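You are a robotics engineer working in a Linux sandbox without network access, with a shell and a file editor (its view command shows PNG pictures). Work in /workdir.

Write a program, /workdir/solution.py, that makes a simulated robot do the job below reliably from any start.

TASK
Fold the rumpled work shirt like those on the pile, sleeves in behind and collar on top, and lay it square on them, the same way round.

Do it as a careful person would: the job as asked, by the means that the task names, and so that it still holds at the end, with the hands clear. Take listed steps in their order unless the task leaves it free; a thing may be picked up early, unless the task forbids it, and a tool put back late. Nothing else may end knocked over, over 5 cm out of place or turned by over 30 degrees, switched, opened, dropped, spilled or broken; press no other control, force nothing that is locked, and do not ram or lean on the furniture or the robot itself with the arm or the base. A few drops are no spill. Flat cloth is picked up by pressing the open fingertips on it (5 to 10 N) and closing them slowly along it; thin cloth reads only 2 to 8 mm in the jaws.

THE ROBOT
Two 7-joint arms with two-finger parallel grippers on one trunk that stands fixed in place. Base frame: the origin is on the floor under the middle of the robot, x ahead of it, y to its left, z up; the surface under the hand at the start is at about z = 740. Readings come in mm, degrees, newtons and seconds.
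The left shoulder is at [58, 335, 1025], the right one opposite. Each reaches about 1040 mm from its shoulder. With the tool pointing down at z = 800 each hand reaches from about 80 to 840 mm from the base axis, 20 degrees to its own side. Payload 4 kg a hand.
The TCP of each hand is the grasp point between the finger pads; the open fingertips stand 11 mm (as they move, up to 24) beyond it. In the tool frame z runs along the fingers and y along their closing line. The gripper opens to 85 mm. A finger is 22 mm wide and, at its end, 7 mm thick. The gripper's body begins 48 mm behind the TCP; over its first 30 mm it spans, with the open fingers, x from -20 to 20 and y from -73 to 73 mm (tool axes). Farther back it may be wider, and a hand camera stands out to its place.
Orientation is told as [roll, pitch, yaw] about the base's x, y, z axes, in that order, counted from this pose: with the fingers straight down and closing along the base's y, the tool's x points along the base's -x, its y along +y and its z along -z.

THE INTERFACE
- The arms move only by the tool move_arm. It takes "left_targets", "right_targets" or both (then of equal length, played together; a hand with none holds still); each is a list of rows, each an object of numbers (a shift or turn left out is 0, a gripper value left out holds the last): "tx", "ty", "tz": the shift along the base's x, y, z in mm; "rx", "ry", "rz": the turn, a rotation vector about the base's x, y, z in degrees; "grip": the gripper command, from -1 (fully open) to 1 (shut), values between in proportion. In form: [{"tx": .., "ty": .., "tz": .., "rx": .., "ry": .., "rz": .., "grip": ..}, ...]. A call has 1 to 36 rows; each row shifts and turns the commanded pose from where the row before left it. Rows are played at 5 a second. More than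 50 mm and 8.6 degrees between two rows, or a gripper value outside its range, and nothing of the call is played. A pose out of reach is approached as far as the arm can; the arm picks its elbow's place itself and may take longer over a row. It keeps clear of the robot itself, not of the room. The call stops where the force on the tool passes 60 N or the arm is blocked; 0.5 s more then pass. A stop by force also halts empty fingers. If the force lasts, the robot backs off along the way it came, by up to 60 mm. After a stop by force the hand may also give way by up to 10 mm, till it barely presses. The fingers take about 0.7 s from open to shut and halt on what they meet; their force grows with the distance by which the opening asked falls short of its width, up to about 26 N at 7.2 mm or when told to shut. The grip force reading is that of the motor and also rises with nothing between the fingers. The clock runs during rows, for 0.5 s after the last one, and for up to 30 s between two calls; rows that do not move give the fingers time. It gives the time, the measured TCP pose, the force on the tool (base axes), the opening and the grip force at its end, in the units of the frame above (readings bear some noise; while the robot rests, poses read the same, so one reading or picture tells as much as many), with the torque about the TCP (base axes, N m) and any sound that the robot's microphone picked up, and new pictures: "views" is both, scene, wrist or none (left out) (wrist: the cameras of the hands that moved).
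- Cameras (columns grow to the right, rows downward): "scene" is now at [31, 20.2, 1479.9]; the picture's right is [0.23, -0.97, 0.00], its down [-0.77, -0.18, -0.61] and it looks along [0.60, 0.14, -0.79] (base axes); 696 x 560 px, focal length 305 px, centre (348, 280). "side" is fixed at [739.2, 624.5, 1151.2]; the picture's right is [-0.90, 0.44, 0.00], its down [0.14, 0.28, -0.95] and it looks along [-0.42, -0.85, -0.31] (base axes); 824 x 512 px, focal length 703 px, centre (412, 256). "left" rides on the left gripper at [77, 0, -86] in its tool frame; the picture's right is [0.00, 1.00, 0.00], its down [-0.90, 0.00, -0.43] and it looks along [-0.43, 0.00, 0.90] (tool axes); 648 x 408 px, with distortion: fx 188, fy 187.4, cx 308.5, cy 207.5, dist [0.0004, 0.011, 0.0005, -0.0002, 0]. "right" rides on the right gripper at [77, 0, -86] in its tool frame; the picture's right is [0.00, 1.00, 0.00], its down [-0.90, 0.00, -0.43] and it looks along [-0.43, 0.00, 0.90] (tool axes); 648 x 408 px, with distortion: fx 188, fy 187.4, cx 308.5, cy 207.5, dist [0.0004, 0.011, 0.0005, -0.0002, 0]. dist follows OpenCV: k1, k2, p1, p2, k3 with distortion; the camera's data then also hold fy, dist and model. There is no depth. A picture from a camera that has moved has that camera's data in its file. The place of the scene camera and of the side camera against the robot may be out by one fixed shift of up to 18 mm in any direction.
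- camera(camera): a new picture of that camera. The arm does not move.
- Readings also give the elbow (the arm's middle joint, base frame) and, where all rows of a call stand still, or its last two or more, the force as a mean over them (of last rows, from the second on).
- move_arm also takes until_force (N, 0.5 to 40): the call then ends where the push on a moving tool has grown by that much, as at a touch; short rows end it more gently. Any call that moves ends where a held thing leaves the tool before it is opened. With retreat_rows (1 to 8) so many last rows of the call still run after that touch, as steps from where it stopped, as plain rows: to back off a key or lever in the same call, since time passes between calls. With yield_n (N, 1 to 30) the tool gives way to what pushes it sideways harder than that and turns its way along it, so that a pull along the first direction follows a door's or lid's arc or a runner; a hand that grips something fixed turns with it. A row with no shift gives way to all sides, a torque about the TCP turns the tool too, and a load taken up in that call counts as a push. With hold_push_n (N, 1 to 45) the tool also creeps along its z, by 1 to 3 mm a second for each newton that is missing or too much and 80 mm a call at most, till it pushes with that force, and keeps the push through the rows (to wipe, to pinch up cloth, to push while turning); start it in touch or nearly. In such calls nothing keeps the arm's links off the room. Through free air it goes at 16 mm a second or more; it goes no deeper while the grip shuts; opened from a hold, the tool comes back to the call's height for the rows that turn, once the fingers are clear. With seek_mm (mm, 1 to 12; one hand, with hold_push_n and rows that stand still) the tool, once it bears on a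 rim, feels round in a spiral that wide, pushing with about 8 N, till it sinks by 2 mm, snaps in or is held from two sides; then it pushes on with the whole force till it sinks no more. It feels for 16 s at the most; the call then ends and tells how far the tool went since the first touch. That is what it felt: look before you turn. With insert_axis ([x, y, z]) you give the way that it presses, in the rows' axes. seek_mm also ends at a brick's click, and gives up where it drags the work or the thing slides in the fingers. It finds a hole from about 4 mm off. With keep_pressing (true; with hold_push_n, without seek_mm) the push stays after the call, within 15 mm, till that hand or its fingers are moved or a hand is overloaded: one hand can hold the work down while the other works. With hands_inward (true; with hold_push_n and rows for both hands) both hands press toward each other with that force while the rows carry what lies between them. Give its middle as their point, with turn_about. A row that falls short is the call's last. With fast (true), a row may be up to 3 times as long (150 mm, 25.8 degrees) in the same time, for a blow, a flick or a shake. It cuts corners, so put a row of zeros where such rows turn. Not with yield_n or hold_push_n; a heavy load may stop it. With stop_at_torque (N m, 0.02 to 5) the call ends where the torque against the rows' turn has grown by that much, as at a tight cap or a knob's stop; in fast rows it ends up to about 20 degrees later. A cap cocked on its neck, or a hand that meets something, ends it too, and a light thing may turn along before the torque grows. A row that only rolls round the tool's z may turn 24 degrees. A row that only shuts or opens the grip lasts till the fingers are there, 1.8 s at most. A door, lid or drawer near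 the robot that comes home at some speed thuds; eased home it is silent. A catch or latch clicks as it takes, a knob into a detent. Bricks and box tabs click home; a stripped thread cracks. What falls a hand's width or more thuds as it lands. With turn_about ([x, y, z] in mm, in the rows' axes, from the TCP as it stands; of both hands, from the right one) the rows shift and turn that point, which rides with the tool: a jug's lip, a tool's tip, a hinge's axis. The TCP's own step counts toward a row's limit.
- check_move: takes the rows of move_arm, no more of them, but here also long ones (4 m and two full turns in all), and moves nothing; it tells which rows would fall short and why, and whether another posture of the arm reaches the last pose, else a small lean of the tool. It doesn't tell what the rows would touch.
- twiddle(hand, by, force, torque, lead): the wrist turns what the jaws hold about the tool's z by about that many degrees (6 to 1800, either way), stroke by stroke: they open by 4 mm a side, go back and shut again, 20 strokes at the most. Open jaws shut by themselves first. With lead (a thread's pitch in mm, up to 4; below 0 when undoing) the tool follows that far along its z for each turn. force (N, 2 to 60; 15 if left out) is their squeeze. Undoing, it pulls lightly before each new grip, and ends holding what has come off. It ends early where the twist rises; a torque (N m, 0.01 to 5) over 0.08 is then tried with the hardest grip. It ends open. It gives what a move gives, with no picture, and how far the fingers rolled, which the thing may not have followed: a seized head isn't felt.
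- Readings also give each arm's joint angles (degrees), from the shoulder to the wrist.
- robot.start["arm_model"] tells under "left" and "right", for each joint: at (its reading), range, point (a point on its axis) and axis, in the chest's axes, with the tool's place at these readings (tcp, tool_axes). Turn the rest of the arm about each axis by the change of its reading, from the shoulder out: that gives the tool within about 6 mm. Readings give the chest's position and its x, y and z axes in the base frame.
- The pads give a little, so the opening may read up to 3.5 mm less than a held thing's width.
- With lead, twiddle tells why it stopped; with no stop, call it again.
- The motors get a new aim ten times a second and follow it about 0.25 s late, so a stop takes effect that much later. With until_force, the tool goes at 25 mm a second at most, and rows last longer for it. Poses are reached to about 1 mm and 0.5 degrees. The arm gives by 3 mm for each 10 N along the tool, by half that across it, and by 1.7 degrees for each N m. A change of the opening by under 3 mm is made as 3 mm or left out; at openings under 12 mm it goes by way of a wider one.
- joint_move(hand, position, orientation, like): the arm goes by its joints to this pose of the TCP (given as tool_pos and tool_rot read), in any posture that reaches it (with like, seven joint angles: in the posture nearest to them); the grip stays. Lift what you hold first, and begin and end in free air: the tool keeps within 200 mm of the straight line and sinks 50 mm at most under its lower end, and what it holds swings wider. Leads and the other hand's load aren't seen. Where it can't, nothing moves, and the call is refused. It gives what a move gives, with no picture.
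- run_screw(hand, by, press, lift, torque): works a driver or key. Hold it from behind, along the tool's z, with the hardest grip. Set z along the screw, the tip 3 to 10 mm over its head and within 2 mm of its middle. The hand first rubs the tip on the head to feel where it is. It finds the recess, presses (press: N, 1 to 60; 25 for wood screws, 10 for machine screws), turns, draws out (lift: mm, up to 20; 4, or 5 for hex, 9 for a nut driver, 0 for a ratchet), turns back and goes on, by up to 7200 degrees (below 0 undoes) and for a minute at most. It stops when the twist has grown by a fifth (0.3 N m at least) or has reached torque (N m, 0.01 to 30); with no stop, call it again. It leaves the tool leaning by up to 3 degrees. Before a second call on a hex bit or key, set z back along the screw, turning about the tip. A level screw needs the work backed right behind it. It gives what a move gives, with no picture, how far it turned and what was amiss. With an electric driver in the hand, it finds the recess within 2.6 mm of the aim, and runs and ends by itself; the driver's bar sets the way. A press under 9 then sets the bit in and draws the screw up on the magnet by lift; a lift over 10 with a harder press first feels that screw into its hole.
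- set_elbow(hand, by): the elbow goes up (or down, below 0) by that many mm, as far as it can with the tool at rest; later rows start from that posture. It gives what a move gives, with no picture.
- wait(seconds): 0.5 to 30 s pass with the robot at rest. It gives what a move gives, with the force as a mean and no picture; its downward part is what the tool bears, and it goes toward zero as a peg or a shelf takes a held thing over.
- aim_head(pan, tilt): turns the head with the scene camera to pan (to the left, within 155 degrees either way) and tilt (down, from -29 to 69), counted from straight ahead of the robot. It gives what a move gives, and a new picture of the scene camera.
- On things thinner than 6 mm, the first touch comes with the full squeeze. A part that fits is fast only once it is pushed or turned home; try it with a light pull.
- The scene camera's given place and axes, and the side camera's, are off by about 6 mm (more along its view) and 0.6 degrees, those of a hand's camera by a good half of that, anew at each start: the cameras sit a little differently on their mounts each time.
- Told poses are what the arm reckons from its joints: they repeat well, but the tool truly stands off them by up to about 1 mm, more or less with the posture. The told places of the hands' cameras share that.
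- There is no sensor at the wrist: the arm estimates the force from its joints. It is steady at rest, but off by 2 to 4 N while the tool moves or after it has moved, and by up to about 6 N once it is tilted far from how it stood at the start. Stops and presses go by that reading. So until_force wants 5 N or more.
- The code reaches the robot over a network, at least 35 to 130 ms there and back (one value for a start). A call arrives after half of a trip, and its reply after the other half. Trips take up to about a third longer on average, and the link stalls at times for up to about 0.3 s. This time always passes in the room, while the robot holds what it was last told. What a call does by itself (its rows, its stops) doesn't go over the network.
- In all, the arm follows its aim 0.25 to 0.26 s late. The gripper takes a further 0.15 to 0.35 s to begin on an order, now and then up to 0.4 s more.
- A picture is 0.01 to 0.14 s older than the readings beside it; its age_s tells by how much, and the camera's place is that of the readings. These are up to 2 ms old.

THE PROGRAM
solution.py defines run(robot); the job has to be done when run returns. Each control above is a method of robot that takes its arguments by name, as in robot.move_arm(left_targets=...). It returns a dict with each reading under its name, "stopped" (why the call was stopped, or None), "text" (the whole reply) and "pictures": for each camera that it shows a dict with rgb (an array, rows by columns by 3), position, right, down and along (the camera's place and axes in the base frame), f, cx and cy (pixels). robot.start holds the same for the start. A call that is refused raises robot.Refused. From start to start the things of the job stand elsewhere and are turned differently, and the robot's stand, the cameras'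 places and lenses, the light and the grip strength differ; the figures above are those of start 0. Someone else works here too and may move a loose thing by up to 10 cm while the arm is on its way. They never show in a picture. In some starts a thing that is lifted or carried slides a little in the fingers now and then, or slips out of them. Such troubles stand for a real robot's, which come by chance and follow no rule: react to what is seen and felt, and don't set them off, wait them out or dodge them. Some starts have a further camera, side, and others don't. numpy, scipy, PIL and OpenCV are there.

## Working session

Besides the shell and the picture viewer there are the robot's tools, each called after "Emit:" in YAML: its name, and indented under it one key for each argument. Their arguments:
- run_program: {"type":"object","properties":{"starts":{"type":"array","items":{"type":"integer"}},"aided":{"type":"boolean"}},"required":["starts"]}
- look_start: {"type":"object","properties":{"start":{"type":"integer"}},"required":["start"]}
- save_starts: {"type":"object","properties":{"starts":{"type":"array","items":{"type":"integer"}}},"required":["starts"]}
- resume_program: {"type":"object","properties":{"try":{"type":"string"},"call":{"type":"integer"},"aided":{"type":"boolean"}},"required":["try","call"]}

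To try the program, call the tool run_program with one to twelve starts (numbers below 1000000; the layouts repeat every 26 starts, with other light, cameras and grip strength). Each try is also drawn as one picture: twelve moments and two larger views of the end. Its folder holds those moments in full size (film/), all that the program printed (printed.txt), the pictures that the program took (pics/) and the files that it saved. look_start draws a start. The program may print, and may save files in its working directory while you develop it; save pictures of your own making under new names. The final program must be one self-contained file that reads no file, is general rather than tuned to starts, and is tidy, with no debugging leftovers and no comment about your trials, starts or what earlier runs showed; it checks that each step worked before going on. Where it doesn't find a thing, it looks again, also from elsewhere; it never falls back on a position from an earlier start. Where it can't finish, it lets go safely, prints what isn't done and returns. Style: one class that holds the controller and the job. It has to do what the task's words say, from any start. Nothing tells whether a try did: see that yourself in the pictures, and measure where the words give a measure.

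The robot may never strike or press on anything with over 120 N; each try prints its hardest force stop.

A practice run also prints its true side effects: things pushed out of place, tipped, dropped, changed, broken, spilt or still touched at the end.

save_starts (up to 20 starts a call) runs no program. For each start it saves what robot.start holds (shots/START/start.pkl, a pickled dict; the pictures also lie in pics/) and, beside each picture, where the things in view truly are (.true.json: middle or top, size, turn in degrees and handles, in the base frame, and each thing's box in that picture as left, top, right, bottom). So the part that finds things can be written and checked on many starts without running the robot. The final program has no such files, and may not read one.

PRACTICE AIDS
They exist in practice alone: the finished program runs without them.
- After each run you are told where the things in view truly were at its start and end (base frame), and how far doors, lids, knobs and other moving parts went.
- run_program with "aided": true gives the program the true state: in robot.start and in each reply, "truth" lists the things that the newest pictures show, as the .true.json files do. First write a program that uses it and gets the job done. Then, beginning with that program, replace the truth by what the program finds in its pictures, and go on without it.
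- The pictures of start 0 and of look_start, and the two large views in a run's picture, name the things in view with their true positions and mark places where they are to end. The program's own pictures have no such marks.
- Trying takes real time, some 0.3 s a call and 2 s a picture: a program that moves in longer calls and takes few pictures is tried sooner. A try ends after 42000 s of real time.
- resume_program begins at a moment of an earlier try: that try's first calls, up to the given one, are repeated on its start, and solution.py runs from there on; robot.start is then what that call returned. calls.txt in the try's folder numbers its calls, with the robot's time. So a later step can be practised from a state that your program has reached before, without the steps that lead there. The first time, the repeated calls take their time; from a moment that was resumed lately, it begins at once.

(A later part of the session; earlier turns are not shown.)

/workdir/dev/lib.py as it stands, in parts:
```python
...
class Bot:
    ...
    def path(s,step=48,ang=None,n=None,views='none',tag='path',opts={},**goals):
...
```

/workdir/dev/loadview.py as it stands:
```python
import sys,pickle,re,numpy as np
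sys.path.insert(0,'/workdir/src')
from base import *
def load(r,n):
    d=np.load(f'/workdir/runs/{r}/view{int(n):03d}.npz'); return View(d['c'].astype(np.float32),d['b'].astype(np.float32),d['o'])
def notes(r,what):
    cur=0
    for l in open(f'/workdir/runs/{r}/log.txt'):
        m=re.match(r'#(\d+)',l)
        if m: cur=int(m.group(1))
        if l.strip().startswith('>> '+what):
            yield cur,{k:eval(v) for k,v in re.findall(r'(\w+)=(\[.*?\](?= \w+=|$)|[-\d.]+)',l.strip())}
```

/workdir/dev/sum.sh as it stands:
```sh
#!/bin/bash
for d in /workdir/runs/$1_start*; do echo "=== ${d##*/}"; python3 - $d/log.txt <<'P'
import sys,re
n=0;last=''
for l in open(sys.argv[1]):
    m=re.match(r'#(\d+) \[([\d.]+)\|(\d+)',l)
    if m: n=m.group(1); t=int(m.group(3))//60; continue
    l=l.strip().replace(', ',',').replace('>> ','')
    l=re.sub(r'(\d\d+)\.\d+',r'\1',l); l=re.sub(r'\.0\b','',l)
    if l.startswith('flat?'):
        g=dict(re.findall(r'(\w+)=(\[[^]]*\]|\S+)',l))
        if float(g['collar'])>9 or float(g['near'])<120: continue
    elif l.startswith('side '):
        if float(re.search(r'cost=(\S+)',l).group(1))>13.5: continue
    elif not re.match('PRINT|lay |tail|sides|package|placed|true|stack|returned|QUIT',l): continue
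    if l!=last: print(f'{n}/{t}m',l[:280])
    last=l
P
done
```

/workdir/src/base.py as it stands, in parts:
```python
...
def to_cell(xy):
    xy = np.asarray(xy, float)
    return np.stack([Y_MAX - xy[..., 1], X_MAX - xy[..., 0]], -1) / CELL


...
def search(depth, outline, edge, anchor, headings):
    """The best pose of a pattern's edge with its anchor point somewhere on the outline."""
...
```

```bash
cd /workdir; cat dev/hangs.py; bash dev/sum.sh 024 | cut -c1-220 | head -150
```

```text
# hangs.py RUN... : for each diagonal lay: view before (pinch marked), tail seen by the right camera (pinch marked), view after
import sys,json,cv2,re,glob,numpy as np
sys.path.insert(0,'/workdir/dev')
from folds import *
def crop(c,marks,y0,t,w=1000):
    im=np.clip((c[...,::-1].astype(float)-20)*1.6,0,255).astype(np.uint8).copy()
    for m,col in marks: cv2.circle(im,tuple(int(x) for x in to_cell(m[:2])),6,col,2)
    a=to_cell([930,y0+w/2]).astype(int); im=im[a[1]:a[1]+340,max(a[0],0):max(a[0],0)+w//2]; im=cv2.resize(im,None,fx=.75,fy=.75,interpolation=cv2.INTER_AREA); cv2.putText(im,t,(4,14),0,.45,(0,255,255),1); return im
ims=[]
for a in sys.argv[1:]:
    r,_,sel=a.partition('/'); views=sorted(int(f[-7:-4]) for f in glob.glob(f'/workdir/runs/{r}/view*.npz')); sc=scenes(r); S=sorted(glob.glob(f'/workdir/runs/{r}/pics/*_scene.png'))[1:]; k=-1
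    for l in open(f'/workdir/runs/{r}/log.txt'):
        if '>> ws' in l: mid=float(re.search(r'middle=(\S+)',l).group(1))
        m=re.match(r'#(\d+) \S+ (\S+?)\(.*L\[(.*?)\] w(\S+) t(\d+).*R\[(.*?)\] w(\S+) t(\d+)',l)
        if not m: continue
        n,who,L,R=int(m.group(1)),m.group(2),np.array(eval(m.group(3))),np.array(eval(m.group(6)))
        if who=='pinch<take': first=(n,L)
        if who=='pinch<pinch_tail': tail=(n,R)
        if who=='release<lay' and first[0]<locals().get('tail',(0,))[0]:
            k+=1
            if sel and str(k) not in sel: continue
            b=max(v for v in views if v<first[0]); aft=[v for v in views if v>n]
            c=[x for x in sc if first[0]<x<tail[0]]; f0,f1=S[sc[c[0]][0]],S[sc[c[-1]][0]]
            f=[g for g in sorted(glob.glob(f'/workdir/runs/{r}/pics/*_right.png')) if g>f1][0]; j=json.load(open(f[:-4]+'.json')); pic={q:np.array(j[q],float) for q in('position','right','down','along','dist')}; pic.update(f=j['f'],fy=j['fy'],cx=j['cx'],cy=j['cy'],rgb=cv2.imread(f)[...,::-1])
            ims+=[crop(load(r,b).colours,[(first[1],(0,0,255))],mid,f'{r} {b}'),cv2.resize(cv2.imread(f0)[0:420,150:550],None,fx=.61,fy=.61,interpolation=cv2.INTER_AREA),crop(top_view([pic],744)[0],[(tail[1],(0,255,0))],mid,f'tail {tail[1][1]-min(mid-170,170):.0f}',800)]
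            ims+=[crop(load(r,aft[0]).colours,[],mid,'after')] if aft else [ims[-1]]
H=max(i.shape[0] for i in ims); ims=[np.pad(i,((0,H-i.shape[0]),(0,4),(0,0))) for i in ims]
rows=[np.hstack(ims[i:i+4]) for i in range(0,len(ims),4)]; W=max(x.shape[1] for x in rows); rows=[np.pad(x,((0,3),(0,W-x.shape[1]),(0,0))) for x in rows]
if len(rows)>7:
    rows+=[rows[0]*0]*(len(rows)%2); h=len(rows)//2; out=np.hstack([np.vstack(rows[:h]),np.vstack(rows[h:])])
else: out=np.vstack(rows)
cv2.imwrite('/workdir/view/h.png',out)
=== 024_start44
45/12m tail y=170 tail=[567,294] half=327
63/33m tail y=170 tail=[560,113] half=360
84/50m tail y=170 tail=[534,153] half=360
90/56m side sign=1 pose=[990,581,201] cost=12 expected=1 up=0
90/56m side sign=-1 pose=[980,312,153] cost=12 expected=1 up=0
94/58m lay held=[[-255,558],[-236,10]] span=550 fold=0 back=[174,160]
100/65m flat? pose=[542,218,67] collar=7.1 length=577 skew=6 hem=6 near=248 far=200 up=0 creases=0.023 excess=[23,153]
100/65m side sign=-1 pose=[678,745,252] cost=13 expected=1 up=0
114/74m tail y=170 tail=[493,188] half=360
119/80m flat? pose=[860,158,95] collar=8.2 length=623 skew=0.211 hem=14 near=203 far=37 up=0 creases=0.031 excess=[-71,-85]
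133/88m tail y=170 tail=[561,133] half=360
139/92m flat? pose=[1007,88,120] collar=5.8 length=685 skew=1.2 hem=26 near=123 far=-95 up=0 creases=0.011 excess=[1.1,-179]
153/100m tail y=170 tail=[577,134] half=360
153/100m QUIT
=== 024_start60
40/12m tail y=-152 tail=[515,-39] half=333
45/19m flat? pose=[948,-175,135] collar=2.6 length=620 skew=3.3 hem=2.5 near=232 far=-171 up=0 creases=0.017 excess=[104,-225]
45/19m side sign=-1 pose=[968,-176,138] cost=9.4 expected=1 up=0
48/22m lay held=[[-248,557],[-241,47]] span=550 fold=0 back=[174,160]
53/28m flat? pose=[595,-324,91] collar=1.3 length=650 skew=2.1 hem=3.7 near=236 far=231 up=1 creases=0.007 excess=[110,103]
58/31m lay held=[[-252,560],[-228,24]] span=562 fold=1 back=[174,160]
64/38m flat? pose=[589,-322,90] collar=2 length=652 skew=3.6 hem=1 near=243 far=134 up=0 creases=0 excess=[9.2,9.1]
71/43m sides held=[[-304,532],[-229,5.9]] stops=[3.2,-31] pose=[589,-322,90] error=[-5.8,-4.4] edges=[[-115,132],[-121,138],[-123,142],[-123,136],[-119,138]] neck=[-4.4,650]
80/50m package pose=[593,-11,92] edges=[[-130,135],[-133,135],[-137,135],[-138,136],[-138,138],[-138,140],[-135,139]] ends=[[2.1,336],[0.4,355],[-0.7,334],[0.2,344],[-1.2,323]] neck=[-6.3,334]
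80/50m PRINT The folded shirt measures 275 by 358 mm.
97/53m stack pose=[593,-11,92] held=[[117,32],[-114,34]] hang=312
105/66m true corners=[[139,170],[-148,133],[-129,-176],[122,-170]] centre=[-0.2,-13] neck=[3,170] own=[[-47,98],[100,124],[25,95],[-59,59]] top=46
105/66m placed edges=[[-134,129],[-139,131],[-146,137],[-149,143],[-150,144]] ends=[[-193,154],[-191,179],[-186,173],[-176,196],[-174,177]] print=[-2.3,12] slant=3.8 creases=0.024
105/66m PRINT On the pile it overhangs by 13 mm,and its print is 8 mm out of place.
112/67m true corners=[[139,170],[-148,133],[-129,-176],[122,-170]] centre=[-0.2,-13] neck=[3,170] own=[[-47,98],[100,124],[25,95],[-59,59]] top=46
121/69m true corners=[[140,169],[-147,131],[-127,-178],[124,-170]] centre=[0.8,-15] neck=[3.4,170] own=[[-47,97],[100,125],[26,94],[-58,58]] top=46
121/69m returned pose=[539,-710,19] home=[538,-708,19]
123/69m PRINT The shirt lies folded on the pile.
=== 024_start72
42/12m tail y=-260 tail=[548,-161] half=340
61/31m tail y=-260 tail=[565,-320] half=360
66/37m flat? pose=[916,-246,161] collar=5.5 length=567 skew=26 hem=7.4 near=238 far=-121 up=0 creases=0.061 excess=[47,9.5]
66/37m side sign=1 pose=[985,93,218] cost=2.7 expected=1 up=0
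78/45m tail y=-260 tail=[529,-277] half=360
97/59m tail y=-260 tail=[542,-277] half=360
102/65m side sign=1 pose=[1018,139,236] cost=4.1 expected=1 up=0
116/73m tail y=-260 tail=[439,-298] half=360
121/78m flat? pose=[961,-274,136] collar=3.9 length=548 skew=5.4 hem=23 near=227 far=-56 up=0 creases=0.018 excess=[122,-102]
121/78m side sign=-1 pose=[1033,-323,138] cost=5.9 expected=1 up=0
126/80m lay held=[[-255,563],[-226,8.8]] span=550 fold=0 back=[174,160]
132/85m flat? pose=[653,-408,95] collar=2.8 length=613 skew=0.585 hem=10 near=223 far=204 up=1 creases=0.092 excess=[120,76]
138/88m lay held=[[-242,531],[-222,50]] span=562 fold=1 back=[174,160]
145/93m flat? pose=[683,-440,91] collar=1.6 length=649 skew=1.4 hem=0.538 near=235 far=111 up=0 creases=0.007 excess=[-4.4,-11]
156/98m sides held=[[-306,517],[-229,11]] stops=[-8.4,-52] pose=[683,-440,91] error=[-11,-2] edges=[[-130,109],[-131,117],[-128,124],[-125,126],[-117,130]] neck=[0.4,646]
159/101m QUIT
=== 024_start73
42/15m tail y=-203 tail=[498,-105] half=340
47/22m side sign=1 pose=[1031,250,241] cost=13 expected=1 up=0
82/55m PRINT Spreading the shirt again: the lowest corner could not be pinched.
103/75m tail y=-203 tail=[510,110] half=233
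108/80m flat? pose=[936,-61,148] collar=7.3 length=610 skew=17 hem=9.7 near=282 far=-102 up=0 creases=0.127 excess=[-66,-123]
122/88m tail y=-203 tail=[548,-207] half=340
127/91m side sign=-1 pose=[1001,-250,147] cost=9.3 expected=1 up=0
133/93m lay held=[[-252,558],[-208,63]] span=550 fold=0 back=[174,160]
138/97m flat? pose=[642,-373,95] collar=7.1 length=585 skew=1.4 hem=4.2 near=222 far=190 up=1 creases=0.157 excess=[96,66]
144/100m QUIT
=== 024_start79
41/14m tail y=-158 tail=[592,-39] half=330
46/22m flat? pose=[1069,-207,134] collar=4.6 length=651 skew=7.9 hem=6.1 near=245 far=-194 up=0 creases=0 excess=[65,-258]
46/22m side sign=-1 pose=[1058,-187,137] cost=7.8 expected=1 up=0
52/24m lay held=[[-249,558],[-234,26]] span=550 fold=0 back=[174,160]
59/32m flat? pose=[630,-322,91] collar=1.3 length=644 skew=1.3 hem=1.6 near=238 far=229 up=1 creases=0.041 excess=[111,101]
66/34m lay held=[[-254,559],[-228,15]] span=562 fold=1 back=[174,160]
73/40m flat? pose=[658,-328,91] collar=2.1 length=651 skew=5.7 hem=0.156 near=241 far=138 up=0 creases=0.031 excess=[11,10]
84/46m sides held=[[-309,557],[-229,10]] stops=[11,-30] pose=[658,-328,91] error=[-13,-11] edges=[[-109,130],[-113,139],[-114,141],[-113,140],[-111,142]] neck=[-1.2,650]
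93/52m package pose=[661,-13,90] edges=[[-128,131],[-130,129],[-130,130],[-131,130],[-131,130],[-130,131],[-132,131]] ends=[[0.6,340],[0.1,352],[-0.7,329],[0.5,334],[2.2,320]] neck=[-11,330]
93/52m PRINT The folded shirt measures 262 by 356 mm.
111/59m stack pose=[661,-13,90] held=[[113,35],[-111,33]] hang=311
120/70m true corners=[[164,153],[-130,141],[-128,-176],[125,-173]] centre=[9.2,-14] neck=[22,169] own=[[-68,111],[128,127],[104,99],[-73,82]] top=41
120/70m placed edges=[[-138,131],[-136,139],[-140,151],[-147,162],[-140,165]] ends=[[-180,156],[-183,172],[-183,170],[-176,179],[-174,173]] print=[12,15] slant=-0.984 creases=0.042
120/70m PRINT On the pile it overhangs by 26 mm,and its print is 13 mm out of place.
126/70m true corners=[[164,153],[-130,141],[-128,-176],[125,-173]] centre=[9.2,-14] neck=[22,169] own=[[-68,111],[128,127],[104,99],[-73,82]] top=41
136/73m true corners=[[166,151],[-129,143],[-130,-174],[123,-174]] centre=[8.5,-13] neck=[24,168] own=[[-67,113],[130,125],[105,98],[-72,83]] top=41
136/73m returned pose=[684,-655,11] home=[681,-654,10]
138/73m PRINT The shirt lies folded on the pile.
=== 024_start90
42/11m tail y=-98 tail=[643,7] half=337
47/17m flat? pose=[847,-216,81] collar=7.8 length=640 skew=1.9 hem=5.5 near=242 far=-11 up=0 creases=0.018 excess=[-159,-100]
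47/17m side sign=1 pose=[942,406,257] cost=12 expected=0 up=0
70/36m tail y=-98 tail=[534,-111] half=360
91/52m tail y=-98 tail=[548,-80] half=360
97/58m flat? pose=[665,-220,76] collar=4.2 length=660 skew=2.7 hem=3.7 near=226 far=148 up=0 creases=0.064 excess=[-18,69]
103/59m lay held=[[-251,559],[-228,24]] span=562 fold=0 back=[174,160]
109/65m flat? pose=[703,-261,92] collar=1.4 length=631 skew=2.4 hem=6.7 near=204 far=226 up=1 creases=0.07 excess=[107,98]
113/66m lay held=[[-239,543],[-225,34]] span=562 fold=1 back=[174,160]
120/72m flat? pose=[717,-265,90] collar=1 length=646 skew=0.868 hem=2.6 near=217 far=130 up=0 creases=0.069 excess=[4.8,6.8]
127/73m lay held=[[-251,560],[-228,19]] span=562 fold=0 back=[178,166]
133/79m flat? pose=[705,-257,91] collar=2.4 length=635 skew=0.927 hem=5.5 near=203 far=223 up=1 creases=0.098 excess=[100,94]
139/80m lay held=[[-240,549],[-226,30]] span=562 fold=1 back=[178,166]
146/86m flat? pose=[732,-262,92] collar=0.831 length=645 skew=0.47 hem=2.9 near=219 far=111 up=0 creases=0.031 excess=[-5.9,-15]
156/90m sides held=[[-299,516],[-228,20]] stops=[-16,-57] pose=[732,-262,92] error=[-29,-3.7] edges=[[-132,105],[-136,108],[-114,116],[-106,122],[-97,128]] neck=[-0.5,645]
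156/90m PRINT Attempt 1 did not work out: the sides are not folded straight.
165/91m flat? pose=[842,-263,89] collar=7.8 length=629 skew=14 hem=1.5 near=238 far=-7.5 up=0 creases=0.14 excess=[-139,-136]
178/98m tail y=-98 tail=[582,-81] half=360
179/100m QUIT
```

```bash
cd /workdir; python dev/hangs.py 024_start44 && cp view/h.png view/h44.png; python dev/hangs.py 024_start72 && cp view/h.png view/h72.png; python dev/hangs.py 024_start73 024_start90 && cp view/h.png view/h73.png; python dev/stk.py 024_start60 024_start79; cp view/h.png view/s60.png
```

```text
Traceback (most recent call last):
  File "/workdir/dev/hangs.py", line 23, in <module>
    c=[x for x in sc if first[0]<x<tail[0]]; f0,f1=S[sc[c[0]][0]],S[sc[c[-1]][0]]
                                                   ~^^^^^^^^^^^^^
IndexError: list index out of range
```

View /workdir/view/h72.png

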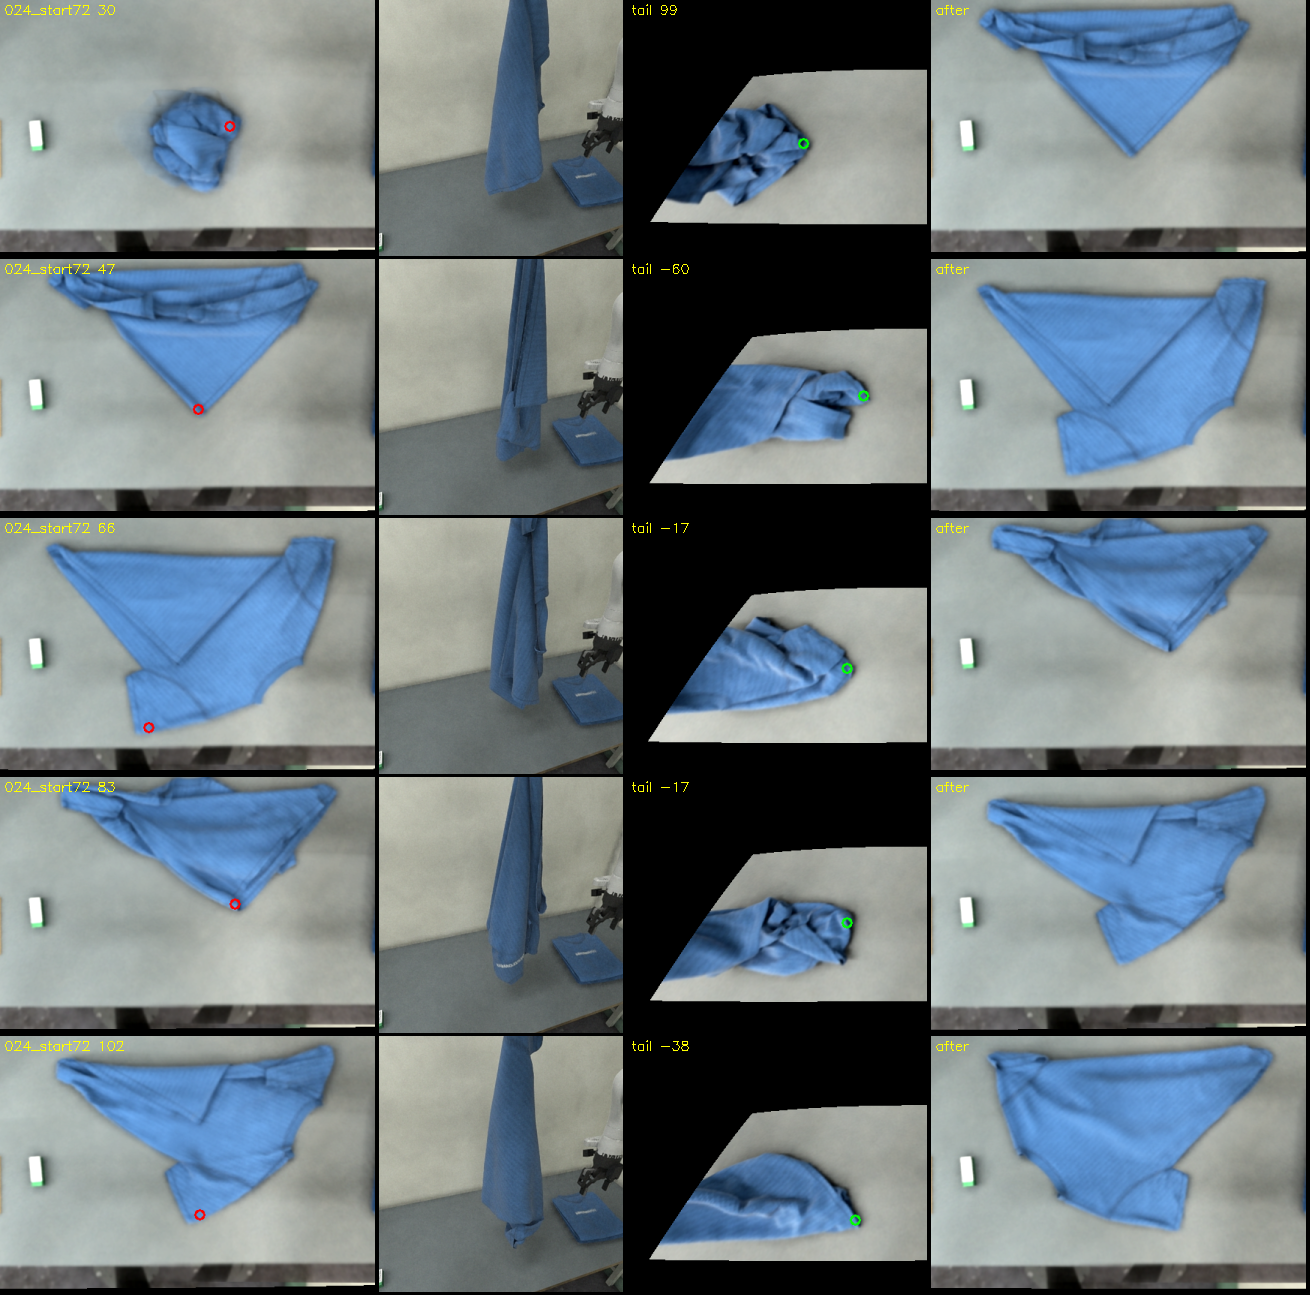

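```bash
cd /workdir; ls -la view/h44.png view/h72.png view/h73.png; ls runs/024_start44/pics | head -50; cat dev/folds.py | head -30
```

```text
-rw-r--r-- 1 agent agent 1721522 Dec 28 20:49 view/h44.png
-rw-r--r-- 1 agent agent 1795945 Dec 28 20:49 view/h72.png
000_left.json
000_left.png
000_right.json
000_right.png
000_scene.json
000_scene.png
000_side.json
000_side.png
005_left.json
005_left.png
005_right.json
005_right.png
006_left.json
006_left.png
006_right.json
006_right.png
009_right.json
009_right.png
010_right.json
010_right.png
013_right.json
013_right.png
018_right.json
018_right.png
023_left.json
023_left.png
023_right.json
023_right.png
024_left.json
024_left.png
024_right.json
024_right.png
030_left.json
030_left.png
035_left.json
035_left.png
040_scene.json
040_scene.png
041_left.json
041_left.png
041_right.json
041_right.png
042_left.json
042_left.png
042_right.json
042_right.png
053_scene.json
053_scene.png
054_scene.json
054_scene.png
# folds.py out RUN... : for each side fold: view before, scene at the end of the arc, view after; all in the shirt's frame
import sys,json,cv2,re,glob,numpy as np
sys.path.insert(0,'/workdir/src'); sys.path.insert(0,'/workdir/dev')
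from loadview import *; from montage import montage
S=1.35
A,B=np.meshgrid(np.arange(290,-300,-S),np.arange(700,-50,-S),indexing='ij')
def grid(o,t):
    for c in(130,0,-130): o[int((290-c)/S),::4]=(0,255,255)
    cv2.putText(o,t,(4,14),0,.5,(0,255,255),1); return o
def top(r,n,xy):
    v=load(r,n); c=to_cell(xy).astype(np.float32)
    return np.ascontiguousarray(np.clip((cv2.remap(v.colours,c,None,cv2.INTER_CUBIC)[...,::-1]-20)*1.6,0,255).astype(np.uint8))
def scene(r,k,xy):
    f=sorted(glob.glob(f'/workdir/runs/{r}/pics/*_scene.png'))[1:][k][:-4]; j=json.load(open(f+'.json')); im=cv2.imread(f+'.png')
    pic={k:np.array(j[k],float) for k in('position','right','down','along')}; pic.update(f=j['f'],cx=j['cx'],cy=j['cy'])
    u,v,_=project(pic,np.dstack([xy,np.full(A.shape,745.)])); return np.clip((cv2.remap(im,u,v,cv2.INTER_CUBIC)-10.)*1.6,0,255).astype(np.uint8)
def scenes(r):
    k=-1; out={}
    for l in open(f'/workdir/runs/{r}/log.txt'):
        m=re.match(r'#(\d+) \S+ (\w+)<?(\w*)\((\d+)',l)
        if not m: continue
        a,b=m.group(2),m.group(3)
        if a=='prepare' and m.group(4)=='0': k+=1
        elif a in('lay','fold_over','fold_hem','stack','put_down','lay_by_diagonal','pinch_tail') and int(m.group(4)): k+=1; out[int(m.group(1))]=(k,a)
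    return out
if __name__=='__main__':
  ims=[]
  for a in sys.argv[2:]:
    r,which=a.split('/'); sc=scenes(r); views=sorted(int(f[-7:-4]) for f in glob.glob(f'/workdir/runs/{r}/view*.npz'))
    N=list(notes(r,'sides'))ls: cannot access 'view/h73.png': No such file or directory
```

View /workdir/view/h44.png

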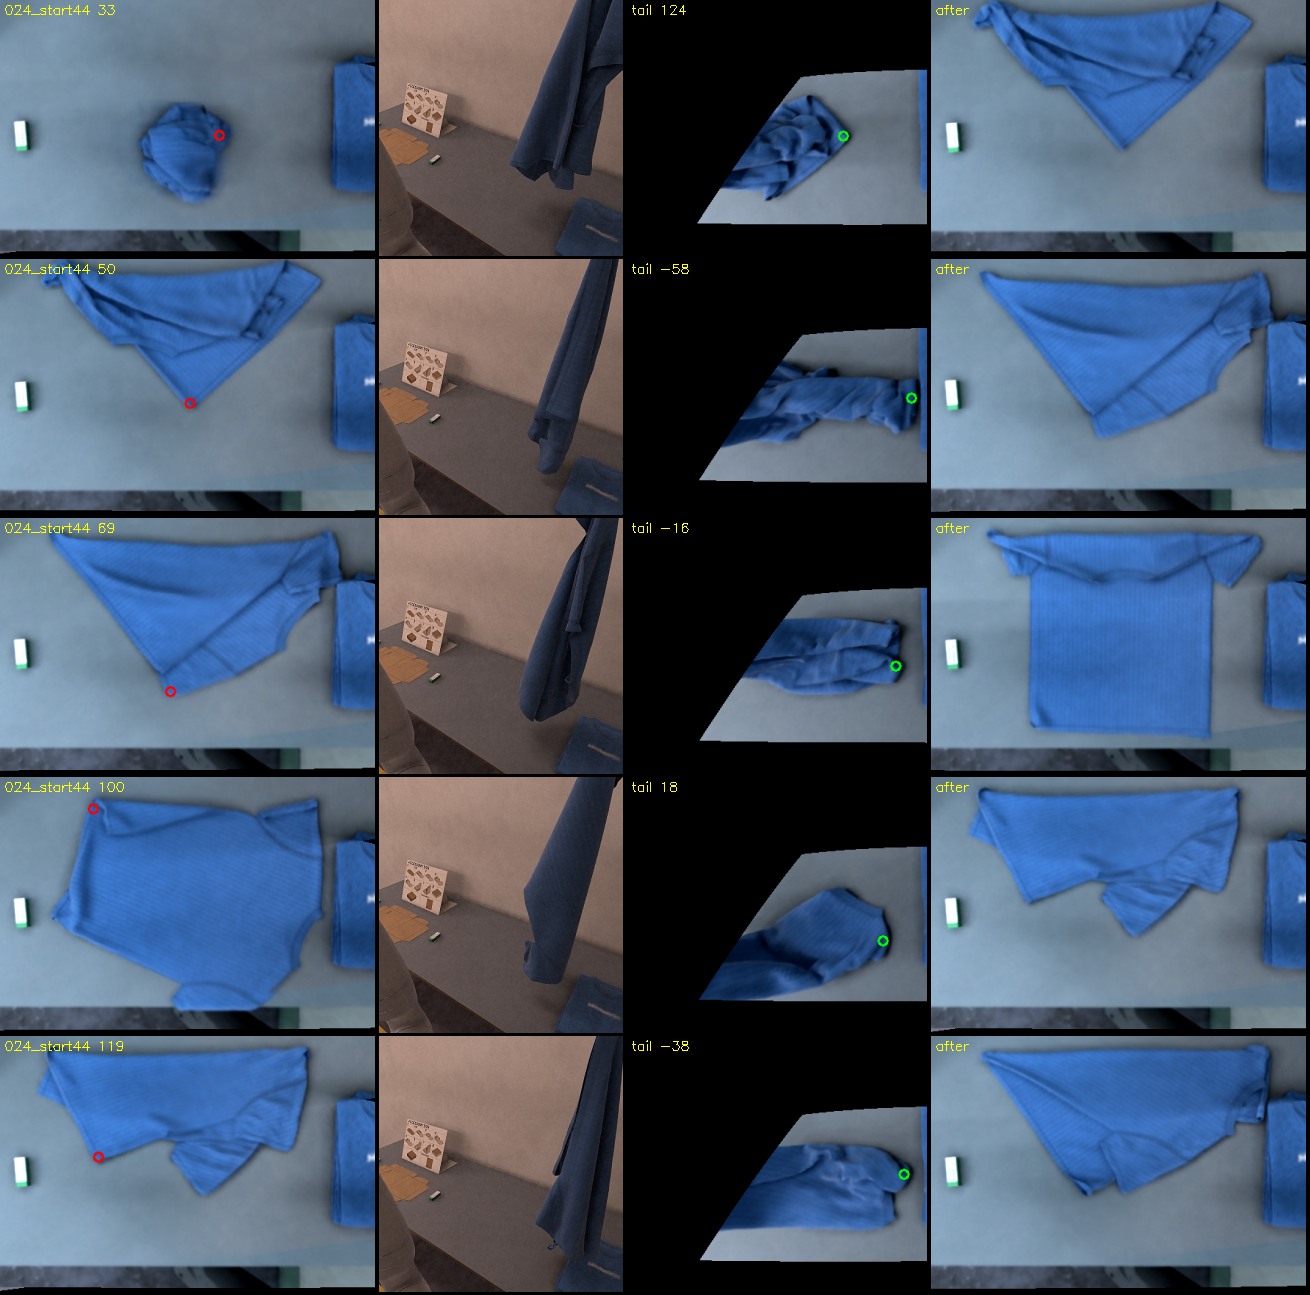

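```bash
cd /workdir; python dev/hangs.py 024_start90 024_start60 024_start79 && cp view/h.png view/h90.png; sed -n 40,125p runs/024_start73/log.txt | cut -c1-200
```

```text
   >> side sign=1.0 pose=[-12.5, -11.8, 369.4] cost=44.3 expected=0.0 up=0.0
   >> side sign=-1.0 pose=[856.2, -526.6, 108.9] cost=43.0 expected=0.0 up=0.0
#31 [76.5|152] park<lay_by_diagonal(6) L[678, 179, 1075] w85.1 t7 F2 j3,7:-8,-16 R[442, -586, 1075] w85.1 t0 F2 j3,7:18,39 
#32 [77.9|156] approach<pinch(3) L[679, 178, 1075] w56.3 t5 F1 j3,7:-14,23 R[442, -586, 1075] w85.1 t0 F1 j3,7:18,39 
#33 [78.7|158] raise_elbows<approach(0) L[679, 178, 1076] w56.3 t6 F1 j3,7:-14,23 R[442, -586, 1075] w85.1 t0 F1 j3,7:18,39  left hand out of reach, approached as far as the arm can: row 1
#34 [80.9|162] approach<pinch(6) L[486, -243, 913] w56.3 t13 F1 j3,7:-10,-23 R[442, -586, 1075] w85.1 t0 F2 j3,7:18,39 
#35 [81.7|164] raise_elbows<approach(0) L[486, -243, 914] w56.3 t13 F0 j3,7:-10,-23 R[442, -586, 1075] w85.1 t0 F2 j3,7:18,39  left hand out of reach, approached as far as the arm can: row 1
#36 [89.2|453] pinch<take(8) L[525, -246, 778] w7.3 t13 F1 j3,7:-9,-23 R[442, -586, 1075] w85.1 t0 F3 j3,7:18,39 
#37 [92.6|562] lay_by_diagonal<spread(13) L[480, -204, 1600] w6.8 t82 F2 j3,7:-13,-54 R[442, -586, 1075] w85.1 t0 F2 j3,7:18,39 
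#38 [96.2|677] lay_by_diagonal<spread(11) L[481, 177, 1160] w5.9 t0 F0 j3,7:-12,-22 R[459, -404, 1030] w85.1 t0 F1 j3,7:11,13 
#39 [96.2|680] pinch_tail<lay_by_diagonal(0) L[481, 177, 1160] w5.9 t0 F0 j3,7:-12,-22 R[459, -404, 1030] w85.1 t0 F1 j3,7:11,13 
#40 [97.7|725] approach<pinch(1) L[481, 177, 1160] w5.9 t0 F0 j3,7:-12,-22 R[459, -404, 1030] w44.4 t0 F1 j3,7:11,18 
#41 [99.3|777] approach<pinch(5) L[481, 177, 1160] w5.9 t0 F2 j3,7:-12,-22 R[498, -104, 845] w44.4 t0 F2 j3,7:3,-19 
#42 [102.8|908] pinch<pinch_tail(6) L[481, 177, 1160] w5.9 t0 F3 j3,7:-12,-22 R[499, -105, 771] w2.4 t0 F2 j3,7:2,-19 
   >> tail y=-203.1 tail=[498.8, -105.1] half=340.1
#43 [105.7|1009] lay<lay_by_diagonal(11) L[258, 297, 1311] w6.4 t25 F2 j3,7:0,-5 R[258, -383, 1309] w2.4 t25 F2 j3,7:6,2 
#44 [110.1|1172] lay<lay_by_diagonal(19) L[801, 296, 753] w6.4 t5 F5 j3,7:0,-2 R[800, -383, 749] w2.4 t5 F2 j3,7:20,14 
#45 [113.9|1356] release<lay(5) L[837, 312, 836] w24.4 t14 F0 j3,7:0,-1 R[838, -398, 838] w23.5 t14 F1 j3,7:20,15 
#46 [116.5|1364] scan<survey(4) L[679, 177, 1077] w85.1 t7 F2 j3,7:0,-14 R[679, -243, 1076] w84.7 t8 F1 j3,7:24,-1 
#47 [118.4|1370] scan<survey(3) L[420, 177, 1075] w85.1 t0 F0 j3,7:-3,-23 R[420, -243, 1075] w84.7 t0 F2 j3,7:22,-9 
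   >> watch off=[-3.1, 3.8, 0.8] cost=3.9
     T [[478, -60, 745], [806, -389, 743], [672, -272, 743], [809, 294, 769]] neck [711, 11, 758] 0.34 788.0
   >> flat? pose=[653.8, -232.7, 57.6] collar=12.4 length=578.4 skew=1.8 hem=12.1 near=174.8 far=-49.5 up=0.0 creases=0.043 excess=[-229.9, -45.8]
   >> side sign=1.0 pose=[1031.7, 250.9, 241.5] cost=13.6 expected=1.0 up=0.0
   >> side sign=-1.0 pose=[1063.2, -346.5, 99.3] cost=24.7 expected=1.0 up=0.0
#48 [121.5|1377] park<lay_by_diagonal(4) L[420, 177, 1075] w85.1 t0 F0 j3,7:-3,-23 R[440, -462, 1075] w84.7 t0 F2 j3,7:37,27 
#49 [123.4|1381] approach<pinch(5) L[421, 177, 1075] w44.4 t0 F1 j3,7:-76,49 R[441, -462, 1075] w84.7 t0 F2 j3,7:37,27 
#50 [125.3|1386] raise_elbows<approach(0) L[420, 177, 1075] w44.4 t0 F1 j3,7:-46,63 R[440, -462, 1075] w84.7 t0 F3 j3,7:37,27  left hand out of reach, approached as far as the arm can: row 1
#51 [127.0|1389] approach<pinch(5) L[497, -59, 845] w44.4 t0 F2 j3,7:-35,37 R[441, -462, 1075] w84.7 t0 F3 j3,7:36,27 
#52 [128.8|1393] raise_elbows<approach(0) L[497, -58, 846] w44.4 t0 F1 j3,7:-5,53 R[441, -462, 1075] w84.7 t0 F3 j3,7:36,27  left hand out of reach, approached as far as the arm can: row 1
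#53 [131.7|1466] pinch<take(6) L[497, -58, 771] w2.4 t0 F2 j3,7:-4,54 R[441, -462, 1075] w84.7 t0 F2 j3,7:36,27 
#54 [133.4|1534] park<lay_by_diagonal(2) L[497, -58, 771] w2.4 t0 F1 j3,7:-4,54 R[440, -464, 1075] w84.7 t0 F2 j3,7:37,28 
#55 [136.8|1668] lay_by_diagonal<spread(13) L[479, -204, 1600] w2.4 t81 F2 j3,7:7,-49 R[440, -464, 1075] w84.7 t0 F1 j3,7:37,28 
#56 [139.7|1773] lay_by_diagonal<spread(11) L[480, 177, 1161] w2.4 t0 F1 j3,7:14,-15 R[460, -402, 1030] w84.7 t0 F1 j3,7:33,19 
#57 [139.7|1777] pinch_tail<lay_by_diagonal(0) L[480, 177, 1161] w2.4 t0 F1 j3,7:14,-15 R[460, -402, 1030] w84.7 t0 F1 j3,7:33,19 
#58 [141.1|1833] approach<pinch(1) L[480, 178, 1160] w2.4 t0 F1 j3,7:14,-15 R[460, -403, 1030] w44.9 t0 F2 j3,7:34,16 
#59 [141.9|1868] raise_elbows<approach(0) L[480, 178, 1160] w2.4 t0 F1 j3,7:14,-15 R[460, -403, 1030] w44.9 t0 F2 j3,7:34,16  right hand out of reach, approached as far as the arm can: row 1
#60 [143.3|1924] approach<pinch(4) L[480, 178, 1160] w2.4 t0 F1 j3,7:14,-15 R[482, -209, 845] w44.9 t0 F2 j3,7:25,-3 
#61 [144.5|1963] raise_elbows<approach(0) L[480, 177, 1160] w2.4 t0 F1 j3,7:14,-15 R[483, -209, 845] w44.9 t0 F2 j3,7:12,-10  right hand out of reach, approached as far as the arm can: row 1
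#62 [148.3|2169] pinch<pinch_tail(6) L[480, 178, 1160] w2.4 t0 F0 j3,7:14,-15 R[483, -209, 771] w0.0 t0 F2 j3,7:10,-8 stopped in row 6 (right hand): the held thing left the tool; the commanded pose is
#63 [149.9|2238] pinch_tail<lay_by_diagonal(1) L[480, 178, 1160] w2.4 t0 F1 j3,7:14,-15 R[483, -209, 771] w85.1 t0 F2 j3,7:10,-8 
#64 [151.2|2274] pinch_tail<lay_by_diagonal(4) L[480, 177, 1160] w2.4 t0 F2 j3,7:14,-15 R[460, -403, 1030] w85.1 t0 F1 j3,7:16,14 
#65 [151.2|2277] pinch_tail<lay_by_diagonal(0) L[480, 177, 1160] w2.4 t0 F2 j3,7:14,-15 R[460, -403, 1030] w85.1 t0 F1 j3,7:16,14 
#66 [152.7|2310] approach<pinch(1) L[480, 178, 1160] w2.4 t0 F3 j3,7:14,-15 R[460, -403, 1029] w58.3 t0 F0 j3,7:15,19 
#67 [154.0|2350] approach<pinch(4) L[480, 178, 1160] w2.4 t0 F2 j3,7:14,-15 R[482, -220, 846] w58.3 t0 F1 j3,7:9,-3 
#68 [157.3|2458] pinch<pinch_tail(6) L[480, 178, 1160] w2.4 t0 F1 j3,7:14,-15 R[482, -219, 770] w0.0 t0 F1 j3,7:7,-1 stopped in row 6 (right hand): the held thing left the tool; the commanded pose is 
#69 [159.0|2509] pinch_tail<lay_by_diagonal(1) L[480, 178, 1160] w2.4 t0 F1 j3,7:14,-15 R[482, -219, 771] w85.1 t0 F1 j3,7:7,-1 
#70 [160.4|2547] pinch_tail<lay_by_diagonal(4) L[480, 177, 1160] w2.4 t0 F1 j3,7:14,-15 R[460, -403, 1030] w85.1 t0 F1 j3,7:13,14 
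#71 [160.4|2550] pinch_tail<lay_by_diagonal(0) L[480, 177, 1160] w2.4 t0 F1 j3,7:14,-15 R[460, -403, 1030] w85.1 t0 F1 j3,7:13,14 
#72 [161.8|2596] approach<pinch(1) L[480, 178, 1160] w2.4 t0 F1 j3,7:14,-15 R[460, -403, 1029] w72.4 t0 F2 j3,7:12,24 
#73 [163.1|2640] approach<pinch(4) L[480, 178, 1160] w2.4 t0 F2 j3,7:14,-15 R[481, -222, 846] w72.4 t0 F2 j3,7:6,0 
#74 [167.9|2829] pinch<pinch_tail(6) L[480, 178, 1160] w2.4 t0 F1 j3,7:14,-15 R[482, -222, 771] w0.0 t0 F1 j3,7:5,1 stopped in row 6 (right hand): the held thing left the tool; the commanded pose is n
#75 [169.4|2876] pinch_tail<lay_by_diagonal(1) L[480, 178, 1160] w2.4 t0 F1 j3,7:14,-15 R[482, -222, 771] w85.1 t0 F1 j3,7:5,1 
#76 [170.8|2914] pinch_tail<lay_by_diagonal(4) L[480, 178, 1160] w2.4 t0 F1 j3,7:14,-15 R[459, -403, 1030] w85.1 t0 F1 j3,7:12,13 
#77 [170.8|2916] pinch_tail<lay_by_diagonal(0) L[480, 178, 1160] w2.4 t0 F1 j3,7:14,-15 R[459, -403, 1030] w85.1 t0 F1 j3,7:12,13 
#78 [172.2|2959] approach<pinch(1) L[480, 178, 1160] w2.4 t0 F1 j3,7:14,-15 R[459, -404, 1029] w72.4 t0 F1 j3,7:10,24 
#79 [173.6|2995] approach<pinch(4) L[480, 178, 1160] w2.4 t0 F1 j3,7:14,-15 R[482, -221, 846] w72.4 t0 F1 j3,7:3,-1 
#80 [180.8|3255] pinch<pinch_tail(6) L[480, 177, 1160] w2.4 t0 F1 j3,7:14,-15 R[482, -222, 770] w0.9 t0 F1 j3,7:3,0 stopped in row 6 (right hand): the held thing left the tool; the commanded pose is n
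#81 [182.5|3312] pinch_tail<lay_by_diagonal(1) L[480, 178, 1160] w2.4 t0 F1 j3,7:14,-15 R[482, -223, 770] w84.7 t0 F1 j3,7:3,0 
#82 [183.8|3358] pinch_tail<lay_by_diagonal(4) L[480, 177, 1160] w2.4 t0 F2 j3,7:14,-15 R[459, -403, 1030] w84.7 t0 F2 j3,7:10,13 
PRINT Spreading the shirt again: the lowest corner could not be pinched.
#83 [185.2|3398] let_go<spread(1) L[480, 178, 1160] w2.4 t0 F2 j3,7:14,-15 R[460, -403, 1030] w49.9 t0 F1 j3,7:10,13 
#84 [187.3|3467] put_down<let_go(8) L[520, -34, 1480] w2.4 t55 F2 j3,7:10,-36 R[460, -403, 1030] w49.9 t0 F1 j3,7:10,13 
#85 [190.5|3584] put_down<let_go(13) L[520, 18, 811] w2.4 t0 F2 j3,7:9,-28 R[460, -403, 1030] w49.9 t0 F2 j3,7:10,13 
#86 [193.1|3720] release<put_down(5) L[520, 27, 900] w70.4 t0 F2 j3,7:9,-28 R[460, -403, 1030] w49.9 t0 F1 j3,7:10,13 
#87 [195.3|3775] home<let_go(0) L[480, 291, 1078] w70.4 t0 F0 j3,7:0,-5 R[460, -403, 1030] w49.9 t0 F1 j3,7:10,13 
#88 [197.0|3778] home<let_go(0) L[480, 290, 1078] w70.4 t0 F0 j3,7:0,-5 R[480, -289, 1078] w49.9 t0 F2 j3,7:5,-3 
#89 [198.7|3783] scan<survey(2) L[420, 178, 1076] w85.1 t0 F1 j3,7:-6,-24 R[421, -244, 1075] w84.7 t0 F1 j3,7:2,-12 
#90 [201.0|3791] scan<survey(3) L[678, 176, 1075] w85.1 t7 F1 j3,7:-2,-15 R[678, -243, 1075] w84.7 t7 F1 j3,7:6,-6 
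   >> watch off=[-2.8, 3.8, 0.8] cost=3.9
     T [[544, 52, 820], [429, -15, 755], [537, -68, 741], [473, -17, 760]] neck [574, -69, 748] 0.11 870.0
   >> flat? pose=[639.0, 69.1, 144.1] collar=15.0 length=629.4 skew=1.1 hem=2.2 near=-0.0 far=-115.2 up=0.0 creases=0.029 excess=[-133.0, -198.4]
   >> side sign=1.0 pose=[1024.6, -29.4, 202.0] cost=45.6 expected=0.0 up=0.0
   >> side sign=-1.0 pose=[947.8, 310.5, 189.4] cost=43.8 expected=0.0 up=0.0
#91 [204.4|3800] park<lay_by_diagonal(5) L[678, 176, 1075] w85.1 t7 F1 j3,7:-2,-15 R[441, -462, 1074] w84.7 t0 F1 j3,7:9,21 
#92 [205.6|3802] approach<pinch(1) L[677, 175, 1075] w56.3 t6 F1 j3,7:-2,-19 R[441, -462, 1074] w84.7 t0 F1 j3,7:9,21 
#93 [208.4|3808] approach<pinch(4) L[460, 107, 910] w56.3 t8 F0 j3,7:-8,-27 R[441, -462, 1074] w84.7 t0 F2 j3,7:9,21 
#94 [213.7|4045] pinch<take(8) L[460, 82, 773] w3.3 t8 F0 j3,7:-7,-28 R[441, -462, 1074] w84.7 t0 F1 j3,7:9,21 
#95 [215.4|4131] park<lay_by_diagonal(2) L[460, 83, 773] w2.9 t8 F0 j3,7:-7,-28 R[440, -464, 1075] w84.7 t0 F1 j3,7:9,21 
#96 [218.9|4235] lay_by_diagonal<spread(13) L[480, -204, 1599] w2.4 t81 F2 j3,7:-4,-52 R[439, -464, 1075] w84.7 t0 F1 j3,7:9,21 
#97 [222.4|4322] lay_by_diagonal<spread(11) L[480, 176, 1160] w2.0 t0 F3 j3,7:0,-19 R[460, -404, 1030] w84.7 t0 F1 j3,7:6,12 
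#98 [222.4|4325] pinch_tail<lay_by_diagonal(0) L[480, 176, 1160] w2.0 t0 F3 j3,7:0,-19 R[460, -404, 1030] w84.7 t0 F1 j3,7:6,12 
#99 [223.9|4360] pinch_tail<lay_by_diagonal(4) L[480, 267, 1070] w2.0 t0 F1 j3,7:2,-8 R[460, -403, 1030] w84.7 t0 F1 j3,7:6,12 
#100 [223.9|4362] pinch_tail<lay_by_diagonal(0) L[480, 267, 1070] w2.0 t0 F1 j3,7:2,-8 R[460, -403, 1030] w84.7 t0 F1 j3,7:6,12 
#101 [225.3|4399] approach<pinch(1) L[480, 266, 1070] w2.0 t0 F1 j3,7:2,-8 R[460, -403, 1030] w58.1 t0 F0 j3,7:5,17 
#102 [228.1|4466] approach<pinch(7) L[480, 266, 1070] w2.0 t0 F0 j3,7:2,-8 R[511, 110, 846] w58.1 t0 F2 j3,7:-3,-40 
```

```bash
cd /workdir; cat dev/loadview.py; cat > dev/diags.py <<'E'
# diags.py first|later RUNGLOB... : views after diagonal lays
import sys,re,glob,os,numpy as np,cv2
sys.path.insert(0,'/workdir/src'); sys.path.insert(0,'/workdir/dev')
from loadview import *
def events(r):
    views=sorted(int(f[-7:-4]) for f in glob.glob(f'/workdir/runs/{r}/view*.npz')); out=[]; first=(0,); tail=(0,); mid=0
    for l in open(f'/workdir/runs/{r}/log.txt'):
        if '>> ws' in l: mid=float(re.search(r'middle=(\S+)',l).group(1))
        m=re.match(r'#(\d+) \S+ (\S+?)\(.*L\[(.*?)\] w(\S+) t(\d+).*R\[(.*?)\] w(\S+) t(\d+)',l)
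        if not m: continue
        n,who,L,R=int(m.group(1)),m.group(2),np.array(eval(m.group(3))),np.array(eval(m.group(6)))
        if who=='pinch<take': first=(n,L)
        if who.startswith('pinch<pinch_tail') or who.startswith('pinch<lay_by_diag'): tail=(n,R)
        if who.startswith('lay<'): ends=(L[:2],R[:2])
        if who=='release<lay':
            aft=[v for v in views if v>n]
            if aft: out.append(dict(r=r,kind='D' if first[0]<tail[0] else 'S',before=max(v for v in views if v<first[0]),after=aft[0],mid=mid,ends=ends,first=first[1]))
    return out
def crop(c,y0,t,marks=(),s=.5):
    im=np.clip((c[...,::-1].astype(float)-20)*1.7,0,255).astype(np.uint8).copy()
    for m,col in marks: cv2.circle(im,tuple(int(x) for x in to_cell(m[:2])),7,col,2)
    a=to_cell([950,y0+460]).astype(int); im=im[a[1]:a[1]+360,max(a[0],0):max(a[0],0)+460]; im=cv2.resize(im,None,fx=s,fy=s,interpolation=cv2.INTER_AREA); cv2.putText(im,t,(2,im.shape[0]-4),0,.4,(0,255,255),1); return im
def sheet(ims,cols,out='/workdir/view/h.png'):
    ims=ims+[ims[0]*0]*(-len(ims)%cols); cv2.imwrite(out,np.vstack([np.hstack(ims[i:i+cols]) for i in range(0,len(ims),cols)]))
def runs(pats): return [os.path.basename(d) for p in pats for d in sorted(glob.glob(f'/workdir/runs/{p}*')) if os.path.exists(d+'/log.txt')]
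if __name__=='__main__':
    ims=[]
    for r in runs(sys.argv[2:]):
        D=[e for e in events(r) if e['kind']=='D']
        for e in (D[:1] if sys.argv[1]=='first' else D[1:]):
            ims.append(crop(load(r,e['after']).colours,e['mid'],f"{r[1:3]}_{r[9:]}/{e['after']}"))
    print(len(ims)); sheet(ims,7)
E
python dev/diags.py first 016 017 018 019 020 021 022 023 024; cp view/h.png view/first.png; python dev/diags.py later 016 017 018 019 020 021 022 023 024; cp view/h.png view/later.png
```

```text
import sys,pickle,re,numpy as np
sys.path.insert(0,'/workdir/src')
from base import *
def load(r,n):
    d=np.load(f'/workdir/runs/{r}/view{int(n):03d}.npz'); return View(d['c'].astype(np.float32),d['b'].astype(np.float32),d['o'])
def notes(r,what):
    cur=0
    for l in open(f'/workdir/runs/{r}/log.txt'):
        m=re.match(r'#(\d+)',l)
        if m: cur=int(m.group(1))
        if l.strip().startswith('>> '+what):
            yield cur,{k:eval(v) for k,v in re.findall(r'(\w+)=(\[.*?\](?= \w+=|$)|[-\d.]+)',l.strip())}
35
66
```

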